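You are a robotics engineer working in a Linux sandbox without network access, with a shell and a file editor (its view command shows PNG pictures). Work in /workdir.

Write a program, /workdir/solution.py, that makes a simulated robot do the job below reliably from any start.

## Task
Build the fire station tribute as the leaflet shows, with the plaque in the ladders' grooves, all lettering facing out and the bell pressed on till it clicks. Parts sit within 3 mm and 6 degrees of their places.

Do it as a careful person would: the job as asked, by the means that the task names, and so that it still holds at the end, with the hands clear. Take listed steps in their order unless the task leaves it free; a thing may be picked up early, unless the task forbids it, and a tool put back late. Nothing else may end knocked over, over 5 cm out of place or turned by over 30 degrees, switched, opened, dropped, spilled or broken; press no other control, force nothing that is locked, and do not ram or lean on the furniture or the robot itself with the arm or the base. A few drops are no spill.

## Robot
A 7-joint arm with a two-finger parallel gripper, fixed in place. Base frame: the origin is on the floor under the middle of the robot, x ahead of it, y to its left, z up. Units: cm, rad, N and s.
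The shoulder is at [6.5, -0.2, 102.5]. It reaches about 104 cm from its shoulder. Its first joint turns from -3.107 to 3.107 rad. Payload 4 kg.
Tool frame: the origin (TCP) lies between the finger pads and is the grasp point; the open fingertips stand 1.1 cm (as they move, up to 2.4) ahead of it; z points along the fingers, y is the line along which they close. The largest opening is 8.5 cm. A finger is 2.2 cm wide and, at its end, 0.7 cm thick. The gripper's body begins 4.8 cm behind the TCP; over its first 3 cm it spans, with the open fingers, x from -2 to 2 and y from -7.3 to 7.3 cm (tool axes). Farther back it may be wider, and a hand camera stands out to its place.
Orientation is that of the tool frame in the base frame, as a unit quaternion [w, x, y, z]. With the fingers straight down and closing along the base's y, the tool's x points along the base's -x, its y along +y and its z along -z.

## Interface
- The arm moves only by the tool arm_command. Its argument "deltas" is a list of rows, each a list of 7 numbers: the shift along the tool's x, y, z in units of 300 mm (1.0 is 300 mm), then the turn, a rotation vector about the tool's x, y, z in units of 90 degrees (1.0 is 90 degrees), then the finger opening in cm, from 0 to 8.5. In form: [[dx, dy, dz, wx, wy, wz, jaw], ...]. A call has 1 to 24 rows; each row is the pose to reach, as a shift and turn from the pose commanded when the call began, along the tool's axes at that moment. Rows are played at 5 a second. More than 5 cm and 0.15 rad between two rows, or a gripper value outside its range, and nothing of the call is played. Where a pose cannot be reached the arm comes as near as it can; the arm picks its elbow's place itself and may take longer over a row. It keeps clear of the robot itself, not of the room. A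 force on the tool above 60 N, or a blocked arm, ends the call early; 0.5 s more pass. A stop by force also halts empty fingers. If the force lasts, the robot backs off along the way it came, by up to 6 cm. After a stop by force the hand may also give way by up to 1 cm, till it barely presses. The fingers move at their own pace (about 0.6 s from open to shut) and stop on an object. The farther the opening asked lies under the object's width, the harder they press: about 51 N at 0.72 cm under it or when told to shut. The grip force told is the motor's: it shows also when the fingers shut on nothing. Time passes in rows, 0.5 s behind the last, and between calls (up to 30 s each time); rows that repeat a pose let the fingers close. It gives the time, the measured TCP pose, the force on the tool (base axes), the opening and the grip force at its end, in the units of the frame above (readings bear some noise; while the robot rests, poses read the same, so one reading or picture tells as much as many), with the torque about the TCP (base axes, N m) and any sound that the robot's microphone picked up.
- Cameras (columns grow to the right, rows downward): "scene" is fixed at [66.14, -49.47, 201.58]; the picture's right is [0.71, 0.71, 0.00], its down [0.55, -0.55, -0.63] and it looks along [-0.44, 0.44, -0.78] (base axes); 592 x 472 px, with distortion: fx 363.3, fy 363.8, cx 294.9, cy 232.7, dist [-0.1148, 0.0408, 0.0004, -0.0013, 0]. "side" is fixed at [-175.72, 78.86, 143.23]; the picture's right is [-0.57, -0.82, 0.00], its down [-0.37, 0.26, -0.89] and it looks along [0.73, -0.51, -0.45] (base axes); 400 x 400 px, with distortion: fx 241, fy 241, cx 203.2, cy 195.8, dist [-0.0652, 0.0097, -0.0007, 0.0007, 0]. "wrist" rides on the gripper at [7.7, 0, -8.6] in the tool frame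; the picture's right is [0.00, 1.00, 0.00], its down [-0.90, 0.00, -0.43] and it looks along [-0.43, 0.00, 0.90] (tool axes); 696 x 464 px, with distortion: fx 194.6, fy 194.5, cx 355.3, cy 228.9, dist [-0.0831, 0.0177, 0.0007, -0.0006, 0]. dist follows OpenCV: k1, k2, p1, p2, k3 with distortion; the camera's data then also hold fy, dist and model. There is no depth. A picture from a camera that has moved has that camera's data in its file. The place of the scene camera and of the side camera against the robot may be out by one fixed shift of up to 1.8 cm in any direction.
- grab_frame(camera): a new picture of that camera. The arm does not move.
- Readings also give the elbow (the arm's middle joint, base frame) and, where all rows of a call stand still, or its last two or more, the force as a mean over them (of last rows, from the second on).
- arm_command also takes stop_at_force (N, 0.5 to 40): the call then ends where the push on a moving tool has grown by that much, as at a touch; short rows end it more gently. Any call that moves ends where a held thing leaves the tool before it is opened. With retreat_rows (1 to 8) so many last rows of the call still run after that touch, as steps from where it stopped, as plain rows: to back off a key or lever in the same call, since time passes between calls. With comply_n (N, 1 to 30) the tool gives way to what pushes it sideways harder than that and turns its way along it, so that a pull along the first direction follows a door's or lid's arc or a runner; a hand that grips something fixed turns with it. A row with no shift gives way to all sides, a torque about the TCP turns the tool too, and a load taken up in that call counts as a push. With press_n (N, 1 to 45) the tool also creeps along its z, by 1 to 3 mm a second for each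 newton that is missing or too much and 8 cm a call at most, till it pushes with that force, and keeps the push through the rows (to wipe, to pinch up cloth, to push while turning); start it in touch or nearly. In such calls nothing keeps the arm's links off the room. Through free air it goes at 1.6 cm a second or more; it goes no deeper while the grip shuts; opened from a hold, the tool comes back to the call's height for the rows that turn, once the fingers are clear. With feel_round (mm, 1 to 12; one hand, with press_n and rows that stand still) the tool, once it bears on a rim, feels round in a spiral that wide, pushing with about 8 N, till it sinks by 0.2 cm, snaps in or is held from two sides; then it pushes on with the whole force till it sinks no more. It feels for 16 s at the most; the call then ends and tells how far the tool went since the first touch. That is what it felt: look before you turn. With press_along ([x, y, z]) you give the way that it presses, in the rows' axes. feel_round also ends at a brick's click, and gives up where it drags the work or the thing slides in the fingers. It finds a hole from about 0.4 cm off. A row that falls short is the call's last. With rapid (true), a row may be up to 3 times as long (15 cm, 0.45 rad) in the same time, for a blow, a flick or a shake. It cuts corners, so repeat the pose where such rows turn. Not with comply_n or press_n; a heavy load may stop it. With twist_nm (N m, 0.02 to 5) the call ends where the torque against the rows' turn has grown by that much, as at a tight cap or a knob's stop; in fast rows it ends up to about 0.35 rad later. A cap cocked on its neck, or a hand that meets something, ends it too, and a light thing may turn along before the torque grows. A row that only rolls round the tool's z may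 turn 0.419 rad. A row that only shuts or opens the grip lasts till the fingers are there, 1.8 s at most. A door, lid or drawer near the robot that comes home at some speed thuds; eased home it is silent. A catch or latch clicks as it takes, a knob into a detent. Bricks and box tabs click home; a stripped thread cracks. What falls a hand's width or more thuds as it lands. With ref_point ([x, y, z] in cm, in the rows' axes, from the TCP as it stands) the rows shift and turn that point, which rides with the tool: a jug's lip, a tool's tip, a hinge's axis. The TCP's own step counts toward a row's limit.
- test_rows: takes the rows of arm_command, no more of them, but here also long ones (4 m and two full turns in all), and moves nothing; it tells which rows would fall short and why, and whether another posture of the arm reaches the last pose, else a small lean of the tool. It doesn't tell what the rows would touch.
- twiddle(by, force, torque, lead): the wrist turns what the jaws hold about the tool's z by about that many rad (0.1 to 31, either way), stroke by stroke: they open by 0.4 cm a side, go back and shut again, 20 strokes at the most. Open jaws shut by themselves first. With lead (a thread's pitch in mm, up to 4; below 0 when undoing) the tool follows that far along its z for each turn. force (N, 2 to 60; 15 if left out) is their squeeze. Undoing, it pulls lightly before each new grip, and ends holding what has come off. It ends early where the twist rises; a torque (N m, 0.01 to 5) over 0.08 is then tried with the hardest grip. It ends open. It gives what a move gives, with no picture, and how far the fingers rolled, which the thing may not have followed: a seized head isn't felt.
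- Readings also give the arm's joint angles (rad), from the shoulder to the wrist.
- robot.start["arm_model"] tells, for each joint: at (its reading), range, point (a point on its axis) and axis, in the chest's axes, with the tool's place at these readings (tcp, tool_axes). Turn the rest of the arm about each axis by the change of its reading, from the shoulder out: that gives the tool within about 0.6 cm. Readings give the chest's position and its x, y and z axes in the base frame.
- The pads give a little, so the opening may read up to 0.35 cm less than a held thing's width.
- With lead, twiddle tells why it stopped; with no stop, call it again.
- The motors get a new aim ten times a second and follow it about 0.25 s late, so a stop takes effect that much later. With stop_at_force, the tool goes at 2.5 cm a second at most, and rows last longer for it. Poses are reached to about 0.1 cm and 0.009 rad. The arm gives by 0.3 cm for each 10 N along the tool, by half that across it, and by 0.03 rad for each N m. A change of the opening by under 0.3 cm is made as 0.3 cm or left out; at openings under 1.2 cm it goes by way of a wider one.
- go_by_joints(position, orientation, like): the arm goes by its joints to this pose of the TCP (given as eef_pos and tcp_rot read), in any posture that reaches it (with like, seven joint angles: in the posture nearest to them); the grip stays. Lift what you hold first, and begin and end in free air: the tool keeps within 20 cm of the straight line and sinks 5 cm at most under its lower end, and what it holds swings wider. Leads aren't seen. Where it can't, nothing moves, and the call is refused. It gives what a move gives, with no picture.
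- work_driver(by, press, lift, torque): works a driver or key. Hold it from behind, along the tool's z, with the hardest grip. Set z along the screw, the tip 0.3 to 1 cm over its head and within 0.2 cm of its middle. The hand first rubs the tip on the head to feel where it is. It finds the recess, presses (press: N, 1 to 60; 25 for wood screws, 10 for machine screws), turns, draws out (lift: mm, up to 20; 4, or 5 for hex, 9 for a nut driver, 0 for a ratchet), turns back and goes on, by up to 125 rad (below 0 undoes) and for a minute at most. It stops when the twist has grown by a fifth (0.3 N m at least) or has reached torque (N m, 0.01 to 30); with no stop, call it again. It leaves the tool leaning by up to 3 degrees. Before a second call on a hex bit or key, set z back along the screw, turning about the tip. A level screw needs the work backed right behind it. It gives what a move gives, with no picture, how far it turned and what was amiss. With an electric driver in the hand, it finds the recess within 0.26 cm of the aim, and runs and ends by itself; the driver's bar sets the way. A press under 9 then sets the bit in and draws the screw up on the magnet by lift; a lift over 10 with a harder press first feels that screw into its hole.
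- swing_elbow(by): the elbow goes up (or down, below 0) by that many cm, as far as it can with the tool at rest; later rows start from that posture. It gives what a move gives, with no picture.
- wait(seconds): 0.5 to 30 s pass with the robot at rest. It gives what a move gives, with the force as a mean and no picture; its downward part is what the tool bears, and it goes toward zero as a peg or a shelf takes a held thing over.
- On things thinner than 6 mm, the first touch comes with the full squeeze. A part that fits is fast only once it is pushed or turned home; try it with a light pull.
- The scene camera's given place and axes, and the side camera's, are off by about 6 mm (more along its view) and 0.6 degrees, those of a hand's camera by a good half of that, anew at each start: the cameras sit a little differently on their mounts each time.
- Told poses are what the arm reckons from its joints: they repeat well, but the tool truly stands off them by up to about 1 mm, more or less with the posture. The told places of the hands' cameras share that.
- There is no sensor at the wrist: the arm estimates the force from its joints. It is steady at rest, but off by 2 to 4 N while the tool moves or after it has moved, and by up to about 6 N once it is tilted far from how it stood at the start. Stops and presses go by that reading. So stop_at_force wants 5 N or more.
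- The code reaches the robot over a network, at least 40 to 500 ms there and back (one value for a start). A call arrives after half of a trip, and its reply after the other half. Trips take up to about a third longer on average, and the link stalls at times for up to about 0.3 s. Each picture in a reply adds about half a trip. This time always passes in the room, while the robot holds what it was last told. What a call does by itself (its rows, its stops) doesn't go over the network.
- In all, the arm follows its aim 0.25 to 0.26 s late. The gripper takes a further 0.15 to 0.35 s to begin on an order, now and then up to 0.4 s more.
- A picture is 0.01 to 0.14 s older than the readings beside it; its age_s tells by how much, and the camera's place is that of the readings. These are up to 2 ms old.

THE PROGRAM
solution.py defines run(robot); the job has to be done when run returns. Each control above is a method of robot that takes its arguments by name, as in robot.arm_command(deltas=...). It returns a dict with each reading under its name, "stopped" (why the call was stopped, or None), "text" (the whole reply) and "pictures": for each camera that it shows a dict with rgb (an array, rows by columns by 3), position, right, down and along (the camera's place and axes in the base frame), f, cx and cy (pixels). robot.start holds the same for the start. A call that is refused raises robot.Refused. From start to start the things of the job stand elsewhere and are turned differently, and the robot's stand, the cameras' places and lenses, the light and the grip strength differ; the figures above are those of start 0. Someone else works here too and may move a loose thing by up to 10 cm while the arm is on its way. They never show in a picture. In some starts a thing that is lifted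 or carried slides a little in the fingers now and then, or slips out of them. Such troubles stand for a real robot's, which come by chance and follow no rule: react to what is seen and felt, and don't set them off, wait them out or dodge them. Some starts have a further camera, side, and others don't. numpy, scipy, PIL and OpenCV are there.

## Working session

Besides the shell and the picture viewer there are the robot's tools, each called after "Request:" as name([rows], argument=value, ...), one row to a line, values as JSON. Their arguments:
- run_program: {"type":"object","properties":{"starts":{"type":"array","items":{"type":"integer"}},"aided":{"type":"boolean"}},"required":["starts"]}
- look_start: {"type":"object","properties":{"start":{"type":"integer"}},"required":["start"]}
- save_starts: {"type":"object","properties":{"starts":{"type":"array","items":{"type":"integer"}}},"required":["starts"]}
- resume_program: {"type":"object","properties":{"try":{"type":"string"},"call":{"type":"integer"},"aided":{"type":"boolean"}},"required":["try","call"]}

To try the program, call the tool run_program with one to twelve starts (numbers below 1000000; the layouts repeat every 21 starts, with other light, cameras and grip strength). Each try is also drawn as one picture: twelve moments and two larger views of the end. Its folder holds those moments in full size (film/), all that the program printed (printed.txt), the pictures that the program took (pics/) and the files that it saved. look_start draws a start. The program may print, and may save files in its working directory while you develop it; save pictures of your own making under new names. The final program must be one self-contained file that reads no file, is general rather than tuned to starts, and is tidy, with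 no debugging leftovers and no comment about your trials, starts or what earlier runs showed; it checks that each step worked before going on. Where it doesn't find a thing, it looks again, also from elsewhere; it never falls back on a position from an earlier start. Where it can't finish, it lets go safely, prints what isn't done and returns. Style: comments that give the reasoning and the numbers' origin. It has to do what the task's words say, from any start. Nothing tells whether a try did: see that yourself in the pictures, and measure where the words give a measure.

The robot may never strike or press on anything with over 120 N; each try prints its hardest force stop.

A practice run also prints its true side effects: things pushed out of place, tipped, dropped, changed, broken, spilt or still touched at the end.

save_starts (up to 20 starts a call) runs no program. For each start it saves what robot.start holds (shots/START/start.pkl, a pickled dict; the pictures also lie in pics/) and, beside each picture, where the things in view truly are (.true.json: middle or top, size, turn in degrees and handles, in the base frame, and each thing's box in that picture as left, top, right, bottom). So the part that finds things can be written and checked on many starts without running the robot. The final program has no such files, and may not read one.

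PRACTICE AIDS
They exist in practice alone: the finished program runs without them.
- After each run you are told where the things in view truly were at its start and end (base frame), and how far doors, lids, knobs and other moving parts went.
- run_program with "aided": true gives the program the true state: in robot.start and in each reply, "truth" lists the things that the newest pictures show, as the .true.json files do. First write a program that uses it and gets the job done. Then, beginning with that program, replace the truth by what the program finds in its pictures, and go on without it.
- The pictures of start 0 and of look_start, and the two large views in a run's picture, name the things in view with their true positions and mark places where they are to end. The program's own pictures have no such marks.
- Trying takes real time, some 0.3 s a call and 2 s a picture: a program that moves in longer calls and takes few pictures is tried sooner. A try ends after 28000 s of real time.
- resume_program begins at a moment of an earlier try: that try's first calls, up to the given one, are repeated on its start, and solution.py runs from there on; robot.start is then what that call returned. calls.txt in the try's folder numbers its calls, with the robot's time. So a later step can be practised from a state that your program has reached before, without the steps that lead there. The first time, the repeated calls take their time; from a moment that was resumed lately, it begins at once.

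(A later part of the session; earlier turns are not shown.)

```bash
cd /workdir; cat src/f_base.py src/g_find.py
```

```text
# ---------------------------------------------------------------------------------------------
# Finding the base, and calibrating the hand camera on it
# ---------------------------------------------------------------------------------------------

def spot_base(view):
    """A red hexagon on blue, ranged by its known size: (score, pose up to sixths of a turn)."""
    red, green, blue = cv2.GaussianBlur(view.rgb, (0, 0), 0.7).transpose(2, 0, 1)
    mask = (red > 1.7 * np.maximum(green, blue)) & (red > 40)
    best = 0.0, None
    for contour in cv2.findContours(mask.astype(np.uint8), cv2.RETR_EXTERNAL,
                                    cv2.CHAIN_APPROX_NONE)[0]:
        rays = view.rays(contour[:, 0])
        if cv2.contourArea(contour) < 120 or rays[:, 2].max() > -0.1:
            continue
        outline = cv2.convexHull((rays[:, :2] / -rays[:, 2:]).astype(np.float32))
        sums = cv2.moments(outline)
        middle = np.array([sums["m10"], sums["m01"]]) / sums["m00"]
        # The hexagon covers 260 square cm, and its outline lies about 1 cm over the board.
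        drop = np.sqrt(265 / sums["m00"])
        spokes = (rays[:, :2] / -rays[:, 2:] - middle) * drop
        sixth = (norm(spokes) ** 8 * np.exp(6j * np.arctan2(spokes[:, 1], spokes[:, 0]))).sum()
        pose = (shift(*view.eye + np.r_[middle * drop, -drop - 1])
                @ rot_z(np.degrees(np.angle(sixth)) / 6))
        ring = view.project(apply(pose, np.c_[polygon(13, 36), np.zeros(36)]))
        colours = view.sample(ring[None])[0]
        on_blue = np.mean((colours[:, 2] > 1.1 * colours[:, 0]) & view.inside(ring))
        score = on_blue * min(1, 11 / norm(spokes).max()) ** 3
        if norm(pose[:3, 3] - SHOULDER) < 100 and pose[2, 3] > 50 and score > best[0]:
            best = score, pose
    return best


def look_pose(point, height, roll=0, lean=0):
    """A tool pose at that height over the point, with the camera above the point."""
    yaw = heading(point - SHOULDER) + roll
    return drawn_in(shift(*point) @ rot_z(yaw) @ shift(-6, 0, height) @ rot_y(lean) @ DOWN)


def find_base(arm, spots, level):
    """The base's rough pose, or None; the hand looks at the spots, and round them, from that level."""
    spots = spots + [apply(rot_z(bearing(arm.pose) + turn), [55, 0, level - 35])
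                     for turn in (0, 35, -35, 70, -70)]
    for spot in spots:
        for _ in range(3):
            arm.move(look_pose(spot, max(level - spot[2], 24)))
            view = arm.picture()
            score, pose = spot_base(view)
            if score < 0.3:
                break
            spot = pose[:3, 3]
            pose, met = fit([view], BASE, pose, [1, 1, 2, 0, 0, 8], (8, 5, 3, 2, 1))
            # The outline repeats every 60 degrees; the pockets tell which side is the front.
            sides = sorted((fit([view], POCKETS, pose @ rot_z(turn), [0.1] * 3 + [0, 0, 0.5],
                                (1.5, 1), apply(pose, BASE.triangles))[1], turn)
                           for turn in range(0, 360, 60))
            if met > 0.3 and sides[-1][0] > 1.2 * sides[-2][0]:
                return pose @ rot_z(sides[-1][1])
            spot = spot + np.random.default_rng(len(spots)).uniform(-4, 4, 3) * [1, 1, 0]
    return None


def calibration_views(arm, base):
    """Pictures of the base from all round: turning tells the camera's mounting from the base's
    place, and leaning and the fingers' outline tell its height."""
    views, outward = [], heading(base[:3, 3] - SHOULDER)
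    for roll, lean, height, jaw in ((0, 0, 15, 8.5), (-140, 0, 9, 8.5), (-70, 20, 9, 3.0),
                                    (0, -25, 9, 3.0), (70, 20, 9, 0.0), (140, 0, 9, 8.5)):
        arm.jaw = jaw
        level = shift(*base[:3, 3] + height * UP) @ rot_z(outward + roll) @ shift(-1.5)
        options = [level @ rot_y(share * lean) @ DOWN for share in (1, 0.6, 0.3)]
        arm.move(next(filter(within_reach, options), drawn_in(level @ DOWN)))
        views.append(arm.picture())
    return views


def calibrate(views, base):
    """The camera's offset from its told pose, the base's pose, and the share of edges met."""
    def poses_of(x):
        offset = inv(step_pose(x[:6]))
        moves = [view.told @ offset @ inv(view.told) for view in views]
        return ([move @ base @ step_pose(x[6:]) for move in moves]
                + [move @ view.tool for move, view in zip(moves, views)])

    sightings = ([(view, BASE + POCKETS) for view in views]
                 + [(view, pads(view.gap)) for view in views])
    # The description allows the camera about 4 mm and 0.4 degrees; the board lies level.
    x, met = adjust(sightings, poses_of, [0.4] * 6 + [1, 1, 2, 0.02, 0.02, 3],
                    (12, 8, 5, 3, 2, 1, 1))
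    return step_pose(x[:6]), base @ step_pose(x[6:]), met


# ---------------------------------------------------------------------------------------------
# Finding parts.  Where all views agree that the board is covered, something stands; poses that
# fill that hull are guessed, and the pictures' edges decide between the guesses.
# ---------------------------------------------------------------------------------------------

CELL = 0.2
LAYERS = {"any": 1, "gold": 2, "red": 3, "black": 4, "white": 5, "not red": 6, "grey": 7}
UPRIGHT = [np.eye(4)]
ANY_SIDE = [rot_x(a) for a in (0, 90, 180, 270)] + [rot_y(90), rot_y(-90)]


def ramp(values, low, high):
    return np.clip((values - low) / (high - low), 0, 1)


def classify(view, board):
    """Layers of the picture: seen at all (not the hand), not bare ground, and each colour.

    Colours are log ratios against the board in the same picture, which cancels exposure and
    colour cast.  On that scale the grey table is 0.3 warm, and a shadow up to 0.8 dark.
    """
    height, width = view.rgb.shape[:2]
    hand = np.zeros((height, width), np.uint8)
    for triangle in np.clip(view.project(view.fingers), -2000, 2000):
        cv2.fillConvexPoly(hand, np.round(triangle).astype(np.int32), 1)
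    hand[int(0.8 * height):] = 1
    seen = cv2.dilate(hand, np.ones((5, 5), np.uint8)) == 0
    rays = view.rays(np.mgrid[:height, :width][::-1].reshape(2, -1).T) @ board[:3, :3]
    eye = apply(inv(board), view.eye)
    ground = (eye + rays * eye[2] / np.maximum(-rays[:, 2:], 1e-3)).reshape(height, width, 3)
    on_board = (np.abs(ground[..., :2]) < BOARD.corners.max(0)[:2] - 0.3).all(2)
    red, green, blue = np.log(cv2.GaussianBlur(view.rgb, (0, 0), 0.6) + 8).transpose(2, 0, 1)
    tones = np.array([red - blue, green - (red + blue) / 2, (red + green + blue) / 3])
    samples = tones[:, on_board & seen] if (on_board & seen).sum() > 500 else tones[:, seen]
    bare = samples[:, samples[0] < np.percentile(samples[0], 20) + 0.15]
    warm, green, light = tones - np.median(bare, 1)[:, None, None]
    vivid = ramp(warm, 0.35, 0.55)
    covered = np.maximum.reduce([np.where(on_board, ramp(warm, 0.1, 0.25), ramp(warm, 0.4, 0.6)),
                                 ramp(-light, 0.6, 1.0), ramp(light, 0.25, 0.45),
                                 ramp(view.rgb.min(2), 215, 240)])
    reddish = vivid * ramp(-green, 0.06, 0.2)
    layers = [np.ones_like(warm), covered, vivid * ramp(green, -0.06, 0.03), reddish,
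              (1 - vivid) * ramp(-light, 0.4, 0.8),
              (1 - ramp(warm, 0.5, 0.7)) * ramp(light, -0.4, 0) * ramp(warm, 0.05, 0.2),
              covered * (1 - reddish), ramp(warm, 0.1, 0.25) * ramp(-warm, -0.9, -0.6)]
    return [(layer * seen).astype(np.float32) for layer in layers]


def votes(views, points, colours):
    """For a 2-D array of points, the share of views that show each colour there, and how many
    views see the point.  Near views count more."""
    total, count = 0, 0
    for view in views:
        pixels = view.project(points).astype(np.float32)
        shares = np.array([cv2.remap(view.layers[i], pixels, None, cv2.INTER_LINEAR)
                           for i in [0] + [LAYERS[colour] for colour in colours]])
        total, count = total + shares / norm(points - view.eye), count + shares[0]
    return total[1:] / (total[0] + 1e-4), count


class Ground:
    """A height map round a spot, in the board's frame, and the hull that views carve over it."""

    def __init__(self, views, board, things, spot, half, height):
        self.board, self.low = board, np.r_[np.asarray(spot) - half, -1.0]
        x, y, z = (np.arange(a, b, CELL) for a, b in zip(self.low, np.r_[np.add(spot, half), height]))
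        self.floor = np.full((len(x), len(y)), BOARD.corners[:, 2].min(), np.float32)
        for shape, pose in [(BOARD, board), *things]:
            for block in shape.blocks:
                block = apply(inv(board) @ pose, block)
                outline = cv2.convexHull(((block - self.low)[:, 1::-1] / CELL).astype(np.float32))
                top = np.full_like(self.floor, -9)
                cv2.fillConvexPoly(top, np.round(outline).astype(np.int32), block[:, 2].max())
                self.floor = np.maximum(self.floor, top)
        self.views, self.cells = views, np.stack(np.meshgrid(x, y, z, indexing="ij"), -1)
        self.hulls = {}

    def carve(self, cells, colour):
        points = apply(self.board, cells.reshape(len(cells), -1, 3))
        (covered, tinted), count = votes(self.views, points, ["any", colour])
        hull = covered ** 3 * ramp(tinted, 0.1, 0.6) * ramp(count, 1, 2)
        return hull.reshape(cells.shape[:-1])

    def footprints(self):
        """Unexplained patches just over the floor, each as the (x, y) of its cells."""
        cells = self.cells[:, :, 0].copy()
        cells[..., 2] = np.maximum(self.floor, -0.5) + 0.35
        # The hull is a little wider than a known thing, so its surroundings are left out too.
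        steps = cv2.morphologyEx(np.maximum(self.floor, 0), cv2.MORPH_GRADIENT, np.ones((5, 5)))
        mask = (steps < 0.3) & np.where(self.floor < 0.3, self.carve(cells, "any") > 0.5,
                                        self.carve(cells, "not red") > 0.7)
        mask = cv2.morphologyEx(mask.astype(np.uint8), cv2.MORPH_OPEN, np.ones((3, 3), np.uint8))
        count, labels = cv2.connectedComponents(mask)
        patches = [cells[labels == label][:, :2] for label in range(1, count)]
        return [patch for patch in patches if len(patch) * CELL ** 2 > 1.0]

    def hull(self, colour):
        if colour not in self.hulls:
            over_floor = self.cells[..., 2] > self.floor[..., None]
            self.hulls[colour] = self.carve(self.cells, colour) * over_floor
        return self.hulls[colour]

    def guesses(self, part, shape, spots, rests, lean, count):
        """The distinct poses that best fill the hull, as (score, pose): a random search.

        Each lies on one of its rests over one of the spots, leaning by that many degrees at most,
        and is let down till it touches the floor.
        """
        random = np.random.default_rng(0)
        low, high = shape.corners.min(0), shape.corners.max(0)
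        inner = random.permutation(shape.skin(0.3))[:150]
        cloud = random.uniform(low - 0.7, high + 0.7, (4000, 3))
        outer = cloud[np.abs(shape.outside(cloud) - 0.55) < 0.2][:120]
        points = (np.r_[inner, outer] - (low + high) / 2).astype(np.float32)
        hull = self.hull("red" if part.colour == "red" else "not red")
        last = np.array(hull.shape) - 1

        def rate(rows):
            turn = (Rotation.from_rotvec(np.radians(rows[:, 2:5] * [1, 1, 0]))
                    * Rotation.from_rotvec(np.radians(rows[:, 2:5] * [0, 0, 1]))).as_matrix()
            turn = turn @ np.array(rests)[rows[:, 5].astype(int), :3, :3]
            placed = points @ turn.transpose(0, 2, 1).astype(np.float32)
            i, j = (np.clip((placed[..., k] + (rows[:, k:k + 1] - self.low[k])) / CELL + 0.5,
                            0, last[k]).astype(int) for k in (0, 1))
            lift = (self.floor[i, j] - placed[..., 2])[:, :len(inner)].max(1)
            k = np.clip((placed[..., 2] + lift[:, None] - self.low[2]) / CELL + 0.5, 0, last[2])
            filled = hull[i, j, k.astype(int)]
            poses = np.tile(np.eye(4), (len(rows), 1, 1))
            poses[:, :3, :3], poses[:, :3, 3] = turn, np.c_[rows[:, :2], lift]
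            score = filled[:, :len(inner)].mean(1) - 0.6 * filled[:, len(inner):].mean(1)
            return score, self.board @ poses @ shift(*-(low + high) / 2)

        size = int(1500 * len(rests) * (1 + lean / 10))
        rows = np.c_[random.choice(spots, size), random.uniform(-lean, lean, (size, 2)),
                     random.uniform(0, 360, size), random.integers(len(rests), size=size)]
        for spread in (1, 0.5, 0):
            score, poses = rate(rows)
            kept = []
            for i in np.argsort(-score)[:40 * count]:
                if len(kept) < count and all(part.apart(poses[i], poses[k]) > 1 for k in kept):
                    kept.append(i)
            if spread:
                noise = random.normal(size=(100, 1, 6)) * [0.3, 0.3, lean / 6, lean / 6, 8, 0]
                rows = np.r_[rows[kept], (rows[kept] + spread * noise).reshape(-1, 6)]
        return [(score[i], poses[i]) for i in kept]


def tint(views, points, colour, blockers):
    """The share of the points that show the colour, and in how many views' worth they were seen."""
    total = np.zeros(2)
    for view in views:
        shown = points[~hidden(view.eye, points, blockers)]
        if len(shown):
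            shares, seen = votes([view], shown[None], [colour])
            total += (shares[0] * seen).sum(), seen.sum()
    return total[0] / (total[1] + 1e-6), total[1] / len(points)


def caps_aligned(views, pose, blockers):
    """The hydrant's pose, turned to where its silver caps are: its edges hardly tell that."""
    blockers = np.r_[blockers, apply(pose, BARREL.triangles)]
    return max((pose @ rot_z(turn) for turn in range(-60, 60, 3)),
               key=lambda option: tint(views, apply(option, CAPS), "grey", blockers)[0])


def lettering(views, part, pose, blockers):
    """The part's -y face, flattened and evened out, from the view that shows it best; or None."""
    x, z = np.meshgrid(np.linspace(-0.42, 0.42, 48), np.linspace(0.26, 0.74, 24))
    points = apply(pose, np.stack([x, np.full_like(x, -0.5), z], -1) * part.size)
    best, face = 0.2, None
    for view in views:
        pixels = view.project(points)
        shown = view.sample(pixels, view.layers[0]) > 0.5
        shown &= ~hidden(view.eye, points.reshape(-1, 3), blockers).reshape(x.shape)
        worth = unit(points[12, 24] - view.eye) @ pose[:3, 1] * shown.mean() ** 2
        if worth > best:
            grey = np.log(np.maximum(view.sample(pixels).mean(2), 0) + 20)
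            grey[~shown] = np.median(grey[shown])
            best, face = worth, cv2.GaussianBlur(grey, (0, 0), 0.8) - cv2.blur(grey, (13, 1))
    return face


def slid(view, part, pose):
    """The pose of a part that stands between the open fingers, anywhere along their pads."""
    along = unit(np.cross(view.tool[:3, 1], UP))
    # Edges that run across the pads are few, but they alone show such a shift, so they count again.
    shape = part.shape
    crossing = np.abs(unit(shape.edges[:, 1] - shape.edges[:, 0]) @ pose[:3, :3].T @ along) < 0.7
    crossing &= np.abs(shape.edges[:, 1, 2] - shape.edges[:, 0, 2]) < 0.1
    across, results = Shape(shape.faces, shape.edges[crossing], shape.crease[crossing]), []
    for way in np.linspace(-1.5, 1.5, 13):
        option, met = fit([view], shape, shift(*way * along) @ pose, [0.12, 0.12, 0, 0, 0, 3], (2, 1, 1))
        results.append((met + fit([view], across, option, [0] * 6, (1,))[1] - 0.06 * abs(way), option))
    return max(results, key=lambda result: result[0])[1]


def best_views(views, point, count):
    """The nearest views that show the point."""
    shown = [view for view in views if votes([view], point[None, None], [])[1][0, 0] > 0.5]
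    return sorted(shown, key=lambda view: norm(view.eye - point))[:count]
```

```bash
cd /workdir; cat src/h_bench.py src/i_plan.py
```

```text
# ---------------------------------------------------------------------------------------------
# The bench: where everything is
# ---------------------------------------------------------------------------------------------

LEVEL = [0.3, 0.3, 0, 0, 0, 8]                  # how a fit may move a part that lies flat
ANYHOW = [0.3, 0.3, 0.2, 6, 6, 8]               # and one that may lean
SLOTTED = [0.15, 0.15, 0.1, 4, 4, 4]            # and one that leans on its foot in a slot
SURE = 0.38                                     # right shapes meet 0.45 to 0.8 of their edges


class Bench:
    """What is known of the base, the stands and the parts."""

    def __init__(self, base):
        self.base, self.board = base, base @ shift(0, -4)
        self.parts = kit()
        # The leaflet's left end, right end and foot; till it is measured, all behind the board.
        self.leaflet = -50, 50, 17.5

    def things(self, *but):
        """Everything on the board but those parts, as (shape, pose)."""
        return ([(BASE, self.base)]
                + [(p.stand, p.stand_pose) for p in self.parts if p.stand_pose is not None]
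                + [(p.shape, p.pose) for p in self.parts if p.pose is not None and p not in but])

    def missing(self):
        return [part for part in self.parts if part.pose is None]

    def blockers(self, *but):
        return np.concatenate([apply(pose, shape.triangles) for shape, pose in self.things(*but)])

    def clearance(self, points, slack, *but):
        """How near the points come to anything but those parts."""
        (x, y, z), (left, right, foot) = apply(inv(self.board), points).T, self.leaflet
        # The table lies the board's thickness down, and the leaflet leans back by 36 degrees.
        gaps = np.minimum(z + 0.9, np.maximum.reduce(
            [0.81 * (foot - y) + 0.58 * (z + 0.6), left - x, x - right]))
        for shape, pose in [(BOARD, self.board), *self.things(*but)]:
            local = apply(inv(pose), points)
            near = ((local > shape.corners.min(0) - 2) & (local < shape.corners.max(0) + 2)).all(1)
            if near.any():
                gaps[near] = np.minimum(gaps[near], shape.outside(local[near]))
        return (gaps - slack).min()

    def measure_leaflet(self, views):
        """The paper is the one wide patch on the table behind the board."""
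        x, y = np.meshgrid(np.arange(-50, 50, 0.5), np.arange(17.5, 26, 0.25))
        table = apply(self.board, np.stack([x, y, np.full_like(x, -0.9)], -1))
        paper = (votes(views, table, ["any"])[0][0] > 0.6).astype(np.uint8)
        paper = cv2.morphologyEx(paper, cv2.MORPH_OPEN, np.ones((5, 17), np.uint8)) > 0
        if paper.any(0).sum() * 0.5 > 25:
            # Shade may hide an end, so the sheet is given an A3 page's 42 cm from either.
            left, right = x[paper].min(), x[paper].max()
            self.leaflet = min(left, right - 42) - 1, max(right, left + 42) + 1, y[paper].min() - 1

    def home(self, part):
        return self.base @ part.home

    def seats(self, part):
        """The slots that the part goes into, as (pose, depth), its own place first."""
        seats = [(self.home(part), part.depth)]
        if part.stand is not None:
            seats += [(p.stand_pose, p.stand.corners[:, 2].max()) for p in self.parts
                      if p.stand is part.stand and p.stand_pose is not None]
        return seats

    def seat_of(self, part):
        """The slot that the part stands in, whichever way round or up, or None."""
        ends = apply(part.pose, [[0, 0, 0], [0, 0, part.size[2]]])
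        return next((seat for seat in self.seats(part) if abs(part.pose[2, 2]) > 0.95
                     and norm(ends - seat[0][:3, 3]).min() < 0.5), None)

    def in_place(self, part):
        """The task allows 3 mm and 6 degrees; a third of that is left for the camera's error."""
        if part.pose is None:
            return False
        home = self.home(part)
        turned = min(distance(part.pose @ twin, home)[1] for twin in part.twins)
        if part.shape is BELL:
            turned = np.degrees(np.arccos(min(1, part.pose[2, 2])))
        return norm(part.centre - apply(home, part.middle)) < 0.22 and turned < 4

    def flattened(self, part, pose):
        """The pose set flat on the surface or seat that it nearly lies on, or None."""
        up = pose[2, :3]
        axis = np.eye(3)[np.abs(up).argmax()] * np.sign(up[np.abs(up).argmax()])
        pose = pose @ part.turned(spin(np.degrees(np.cross(axis, up))))
        lowest = apply(inv(self.base) @ pose, part.shape.corners)[:, 2].min()
        floors = np.array([0, -0.9, 1.2, TIER, part.home[2, 3]])
        drop = floors[np.abs(floors - lowest).argmin()] - lowest
        return shift(z=drop) @ pose if abs(drop) < 0.25 and axis @ up > 0.995 else None

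    def refit(self, part, views, pose, blockers, slotted=False):
        """The pose refined: flat, unless a leaning pose meets clearly more of its edges."""
        pivot = shift(*apply(pose, [0, 0, 0] if slotted else part.middle))
        free, met = fit(views, part.shape, pose, SLOTTED if slotted else ANYHOW, (3, 2, 1.5, 1),
                        blockers, pivot)
        flats = [flat for flat in (self.flattened(part, free), self.flattened(part, pose))
                 if flat is not None]
        for flat in flats:
            level, level_met = fit(views, part.shape, flat, LEVEL, (2, 1, 1), blockers, pivot)
            if level_met > met - 0.1:
                return level, level_met
        return free, met

    def move_base(self, pose):
        """Notes the base's new place on the board; what is on the base has gone along."""
        pose = shift(z=self.board[2, 3] - pose[2, 3]) @ pose
        for part in self.parts:
            if part.pose is not None and self.on_base(part.centre):
                part.pose = pose @ inv(self.base) @ part.pose
        self.base = pose

    def on_base(self, point):
        return norm((point - self.base[:3, 3])[:2]) < 8.7

    def anchor(self, views):
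        """Follows the base, which is loose; False if no view shows it about where it was.

        Told poses are only good to 1 mm, so each view is then shifted till it agrees.
        """
        blockers = self.blockers()
        fits = [(view, *fit([view], BASE + POCKETS, self.base, [0.2, 0.2, 0.03, 0, 0, 0.5],
                            (5, 3, 2, 1, 1), blockers)) for view in views]
        trace("anchor", None, met=np.array([f[2] for f in fits]), d=np.array([pose_step(inv(self.base) @ f[1])[[0, 1, 2, 5]] for f in fits]).ravel())
        fits = [(view, pose) for view, pose, met in fits if met > SURE]
        if fits:
            self.move_base(fits[-1][1])
        for view, pose in fits:
            view.camera = self.base @ inv(pose) @ view.camera
        return bool(fits)

    def ground(self, views, patch, *but):
        """The ground round a patch, as the nearest views show it."""
        middle = patch.mean(0)
        near = best_views(views, apply(self.board, [*middle, 1]), 5)
        half = np.abs(patch - middle).max(0) + 3
        return Ground(near, self.board, self.things(*but), middle, half, 11) if near else None

    def match(self, part, ground, patch, any_side):
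        """The part's best fit on the patch: (hull score, edges met, pose)."""
        racked = part.stand is not None and part.stand_pose is None
        shape = part.shape + part.stand if racked else part.shape
        guesses = ground.guesses(part, shape, patch, UPRIGHT, 0, 6)
        if any_side and not racked:
            guesses += (ground.guesses(part, shape, patch, ANY_SIDE, 0, 8)
                        + ground.guesses(part, shape, patch, ANY_SIDE, 35, 16))
        blockers, views, results = self.blockers(part), ground.views[:4], [(0, 0, None)]
        for score, pose in guesses:
            if score > max(0.2, max(score for score, _ in guesses) - 0.2):
                pose, met = (self.refit(part, views, pose, blockers) if any_side and not racked
                             else fit(views, shape, pose, LEVEL, (3, 2, 1), blockers))
                results.append((score, met, pose))
        return max(results, key=lambda result: result[1] + 0.2 * result[0])

    def unexplained(self, views, beside):
        """Patches that nothing known accounts for, on the board and that far beside its ends."""
        return Ground(views, self.board, self.things(), (0, 0), (38 + beside, 19), 0).footprints()

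    def identify(self, views, patches, any_side):
        """Matches missing parts to the patches, the surest first; tells whether it found any."""
        missing, matches = self.missing(), []
        for patch in patches if missing else []:
            ground, fits = self.ground(views, patch), {}
            for part in missing if ground else []:
                if part.shape not in fits:
                    fits[part.shape] = self.match(part, ground, patch, any_side)
                score, met, pose = fits[part.shape]
                if met > SURE:
                    shade, _ = tint(ground.views, apply(pose, part.core), part.colour, self.blockers())
                    matches.append((met + 0.4 * score + 0.2 * shade, part, pose))
        for _, part, pose in sorted(matches, key=lambda match: -match[0]):
            taken = any(other.shape.outside(apply(inv(other.pose) @ pose, part.core)).min() < 0
                        for other in missing if other.pose is not None)
            if part.pose is None and not taken:
                part.pose, part.fallen = pose, any_side
                if part.stand is not None and part.stand_pose is None:
                    part.stand_pose = pose
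        return any(part.pose is not None for part in missing)

    def moved(self, views):
        """The loose parts in whose place the views show bare ground, and none of their edges."""
        gone = []
        for part in self.parts:
            if part.pose is not None and not self.in_place(part):
                colour, blockers = "red" if part.colour == "red" else "not red", self.blockers(part)
                shade, seen = tint(views, apply(part.pose, part.core), colour, blockers)
                if seen > 0.6 and shade < 0.35:
                    near = best_views(views, part.centre, 3)
                    if fit(near, part.shape, part.pose, [0.05] * 3 + [1] * 3, (1.5, 1), blockers)[1] < SURE:
                        gone.append(part)
        return gone

    def examine(self, part, views):
        """Refines the part's pose from close views; False if they don't show it there."""
        blockers, options, seat = self.blockers(part), [part.pose], self.seat_of(part)
        if seat is None:
            spiral = polygon(1, 12) * np.linspace(0, 2, 12)[:, None]
            patch = apply(inv(self.board), part.centre)[:2] + spiral
            ground = self.ground(views, patch, part)
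            if ground:
                guesses = ground.guesses(part, part.shape, patch, [inv(self.board) @ part.pose], 0, 5)
                options += [pose for _, pose in guesses if part.apart(pose, part.pose) > 0.7]
        elif part.size[2] > 6 and part.pose[2, 2] > 0:
            # A slot's play lets a tall part lean by up to 7 degrees, and stay so.
            plumb = seat[0] @ rot_z(180 * (seat[0][:3, 0] @ part.pose[:3, 0] < 0))
            options += [plumb @ rot_x(lean) for lean in (-5, 0, 5)]
        if part.shape is LADDER:
            options += [option @ rot_z(180) for option in options]
        pose, met = max((self.refit(part, views, option, blockers, seat is not None)
                         for option in options), key=lambda result: result[1])
        if part.shape is HYDRANT:
            pose, met = self.refit(part, views, caps_aligned(views, pose, blockers), blockers)
        trace("examine", part, met=met)
        if met > SURE:
            part.pose = self.right_way_round(part, pose, views) if part.lettered else pose
        return met > SURE

    def search_slots(self, part, views):
        """Looks for a missing part in the free slots that take it."""
        for seat, _ in self.seats(part):
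            if all(other.pose is None or norm(other.pose[:3, 3] - seat[:3, 3]) > 1 for other in self.parts):
                part.pose = seat
                near = best_views(views, part.centre, 4)
                if tint(near, apply(seat, part.core), part.colour, self.blockers(part))[0] > 0.3 and self.examine(part, near):
                    return
                part.pose = None

    def right_way_round(self, part, pose, views):
        """Of a plate's four like poses, the one that has the lettering where it is seen."""
        poses = [pose @ part.turned(turn) for turn in turns(180)]
        faces = [lettering(views, part, option, self.blockers(part)) for option in poses]
        # A blank face's contrast is about 0.025 and a lettered one's over 0.06.
        front, back = (0.04 if face is None else face.std() for face in faces)
        side = int(back > 1.2 * front)
        pose, face = poses[side], faces[side]
        trace("letters", part, front=front * 100, back=back * 100)
        if face is not None and part.face is None:
            part.face = face
        elif face is not None:
            # It was first seen upright in its stand; only a fall can have turned it on its head.
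            upright, inverted = (cv2.matchTemplate(turned, part.face[3:-3, 3:-3], cv2.TM_CCOEFF_NORMED).max()
                                 for turned in (face, face[::-1, ::-1].copy()))
            trace("upright", part, upright=upright, inverted=inverted)
            if part.fallen and inverted > upright:
                pose = pose @ part.turned(rot_y(180))
            part.fallen = False
        return pose


# ---------------------------------------------------------------------------------------------
# Planning: how to hold a part, where to set it down on the way, and how to get there
# ---------------------------------------------------------------------------------------------

MOST_LEAN = 52                                  # two leans of 45 degrees stand a fallen part up
CARRY = 6.3                                     # clears the tallest loose part, wherever it is


class Hold:
    """One way to hold a part; frame is the tool's pose in the part's frame.

    A canted hold meets the faces a little aslant; it only serves to fetch a part out of a corner.
    """

    def __init__(self, part, grip, frame, cant, cost):
        self.part, self.grip, self.frame, self.canted, self.cost = part, grip, frame, cant != 0, cost
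        self.closed = round(grip.width + 0.1 + 0.025 * abs(cant), 1)
        # Open pads clear a face by 4.5 mm, and the bell's lip by 3.
        self.opening = round(max(self.closed, 2.6 * (part.shape is BELL)) + 0.8, 1)

    @cached_property
    def back(self):
        """How far back along the tool the open fingers are clear of the part."""
        return tip_ahead(self.opening) - apply(inv(self.frame), self.part.corners)[:, 2].min() + 0.9

    @cached_property
    def sound(self):
        """Whether the pads bear on enough of the patch, and the hand touches nothing else."""
        x, _, z = apply(inv(self.frame), self.grip.patch).T
        borne = np.mean((np.abs(x) < 1.1) & (np.abs(z - tip_ahead(self.closed) + 1.9) < 1.9))
        points, slack = hand_points(self.closed)
        return (borne * self.grip.area > min(0.3, 0.5 * self.grip.area)
                and (self.part.shape.outside(apply(self.frame, points)) - slack / 2).min() > 0)

    def centred(self, pose):
        """The part's pose in the tool once the pads have pushed it to their middle and squared it."""
        if self.canted:
            return pose
        spot = apply(inv(pose @ self.grip.frame), [0, 0, tip_ahead(self.closed) - 0.4]) * [1, 0, 1]
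        spot = apply(pose @ self.grip.frame, spot)
        across = (pose @ self.grip.frame)[:3, 1]
        turn = np.degrees(np.cross(across, [0, np.sign(across[1]), 0]))
        if self.part.shape in (HYDRANT, BELL):
            turn[2] = 0                         # a round part isn't turned by the pads
        return shift(spot[0], 0, spot[2]) @ spin(turn) @ shift(*-spot) @ pose


@lru_cache(None)
def holds(part):
    """The ways to hold the part, the cheapest first: straight from above, deep, by the first grip."""
    slants = [(lean, 0) for lean in (-8, 8, *range(-180, 180, 15))]
    if part.size[2] < 2:
        slants += product((0, -8, 8, -15, 15), (-7, 7, -13, 13))
    found = []
    for grip, (lean, cant), flip in product(part.grips, slants, (0, 180)):
        turn = rot_y(lean) @ rot_x(cant) @ DOWN @ rot_z(flip)
        for (rank, aim), past in product(enumerate(grip.aims), np.arange(grip.deepest, -0.1, -0.25)):
            cost = grip.cost + 0.035 * min(abs(lean), 90) + 0.08 * abs(cant) + 0.1 * rank - 0.3 * past
            found.append(Hold(part, grip, aim @ turn @ shift(z=past - tip_ahead(grip.width)), cant, cost))
    return sorted(found, key=lambda hold: hold.cost)


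class Station:
    """A pose in which the part stays by itself, and how deep it sits there."""

    def __init__(self, pose, depth=0.0, stand=None, final=False):
        self.pose, self.depth, self.stand, self.final = pose, depth, stand, final
        self.tried = {}

    def room(self, bench, hold, frame):
        """How far the hand stays from everything else when it holds the part here, or -1."""
        tool = self.pose @ frame
        if -tool[2, 2] < np.cos(np.radians(MOST_LEAN)):
            return -1
        before, above = tool @ shift(z=-hold.back), shift(z=self.depth + 0.9) @ tool
        if not (all(map(within_reach, (tool, before, above))) and hold.sound):
            return -1
        least = np.inf
        for pose, gap in ((tool, hold.closed), (tool, hold.opening), (before, hold.opening)):
            points, slack = hand_points(gap)
            least = min(least, bench.clearance(apply(pose, points), slack, hold.part))
            if least < 0.12:
                return -1
        return least

    def cost(self, bench, hold):
        """What the hold costs here: tight places, a leaning tool and a wound wrist count."""
        if hold not in self.tried:
            room, tool = self.room(bench, hold, hold.frame), self.pose @ hold.frame
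            self.tried[hold] = np.inf if room < 0 else (
                0.3 * max(0, 0.4 - room) + 1 + tool[2, 2] + 0.1 * (unfold(tool)[5] / 150) ** 2
                + 0.2 * (not within_reach(tool, 3)))
        return self.tried[hold]


def best_hold(bench, part, start, end):
    """The cheapest hold that serves at both stations: (cost, hold)."""
    best = np.inf, None
    for hold in holds(part):
        # A seat is tight, so the hold counts double there.
        own = hold.cost * (2 if end.final else 1)
        if own >= best[0]:
            break
        if not (hold.canted and end.depth) and own + start.cost(bench, hold) < best[0]:
            cost = own + start.cost(bench, hold) + end.cost(bench, hold)
            best = min(best, (cost, hold), key=lambda entry: entry[0])
    return best


def free_spot(bench, part, near):
    """A roomy place for the part on the board, at an easy distance from the robot."""
    spots = apply(bench.board, [(x, y, 0) for x in range(-31, 32, 2) for y in range(-11, 8, 2)])
    others = np.concatenate([apply(pose, shape.skin(1.0)) for shape, pose in bench.things(part)])
    room = norm(spots[:, None, :2] - others[:, :2]).min(1)
    worth = (np.minimum(room, 8) - 0.08 * np.abs(norm(spots[:, :2] - SHOULDER[:2]) - 52)
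             - 0.02 * norm(spots - near))
    return spots[worth.argmax()]


def resting(part, turned, spot):
    """The pose in which the part, turned so, touches the board with its middle over the spot."""
    pose = shift(*-apply(turned, part.middle)) @ turned
    return shift(*spot - UP * apply(pose, part.shape.corners)[:, 2].min()) @ pose


def stopovers(bench, part):
    """Where the part may be set down on the way: its slots, and the board, any way round."""
    seats, spot = bench.seats(part), free_spot(bench, part, part.centre)
    stations = [Station(seats[0][0] @ rot_z(180), part.depth)] if part.shape is LADDER else []
    for pose, depth in seats[1:]:
        if bench.clearance(apply(pose, part.core[part.core[:, 2] > depth + 0.3]), 0, part) > 0.1:
            stations += [Station(pose @ turn, depth, part.stand) for turn in turns(180)]
    rests = list(part.rests)
    if abs(part.pose[2, 2]) < 0.5 and part.stand is None:
        rests.append(shift(*-part.pose[:3, 3]) @ part.pose)
    return stations + [Station(resting(part, rot_z(heading(spot - SHOULDER)) @ turn @ rest, spot))
                       for rest, turn in product(rests, turns(90))]


def plan(bench, part):
    """The first leg of the cheapest way to the part's place: (cost, hold, from, to).

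    Setting the part down costs 2.5, as much as a hold that leans by 45 degrees at the seat.
    """
    seat = bench.seat_of(part)
    start = Station(part.pose, seat[1] if seat else 0.0)
    twins = part.twins if len(part.twins) < 4 else turns(90)
    goals = [Station(bench.home(part) @ twin, part.depth, final=True) for twin in twins]
    # A part that lies askew is known less well, so it is first laid flat and looked at again.
    askew = seat is None and np.abs(part.pose[2, :3]).max() < 0.99
    best, layer, stations = (np.inf, None, start, None), [(0.0, start, None)], None
    for leg in range(4):
        for (spent, here, first), goal in product(layer, goals):
            if spent < best[0] and (leg or not askew):
                cost, hold = best_hold(bench, part, here, goal)
                if spent + cost < best[0]:
                    best = (spent + cost, *(first or (hold, start, goal)))
        layer = [entry for entry in layer if entry[0] + 2.5 < best[0]]
        if not layer or leg == 3:
            break
        stations, reached = stations or stopovers(bench, part), []
        for there in stations:
            ways = []
            for spent, here, first in layer:
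                cost, hold = best_hold(bench, part, here, there)
                ways.append((spent + cost + 2.5, there, first or (hold, start, there)))
            reached.append(min(ways, key=lambda way: way[0]))
        layer = sorted(reached, key=lambda way: way[0])
    return best


def route(bench, start, goal, hand, held=None):
    """Corners of a free way for the tool: up, across and down, as low as is safe; or None.

    hand is what hand_points gives; held is a part and its pose in the tool frame.
    """
    points, slack = hand
    if held:
        carried = apply(held[1], held[0].shape.skin(0.4))
        points, slack = np.r_[points, carried], np.r_[slack, np.zeros(len(carried))]

    def room(pose):
        return bench.clearance(apply(pose, points), slack, *held[:1] if held else ())

    def free(a, b, least):
        return all(within_reach(pose, 0) and room(pose) > least for pose in between(a, b, 1.5))

    def raised(pose, level):
        lowest = apply(pose, points)[:, 2].min() - bench.base[2, 3]
        return pose if lowest > level else drawn_in(shift(z=level - lowest) @ pose)

    leaving, arriving = (min(room(pose), 0.7) - 0.1 for pose in (start, goal))
    if distance(start, goal)[0] < 3 and free(start, goal, min(leaving, arriving)):
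        return [goal]
    for level in np.arange(CARRY, 26, 1.5):
        up, over = raised(start, level), raised(goal, level)
        if up is None or over is None or not (free(start, up, leaving) and free(goal, over, arriving)):
            continue
        halfway = fold((unfold(up) + unfold(over)) / 2)
        for corners in ([up, over], [up, drawn_in(halfway), over]):
            if all(corner is not None for corner in corners) and all(
                    free(a, b, min(0.9, room(up) - 0.1, room(over) - 0.1) if level > 22 else 0.9)
                    for a, b in zip(corners, corners[1:])):
                return corners + [goal]
    return None
```

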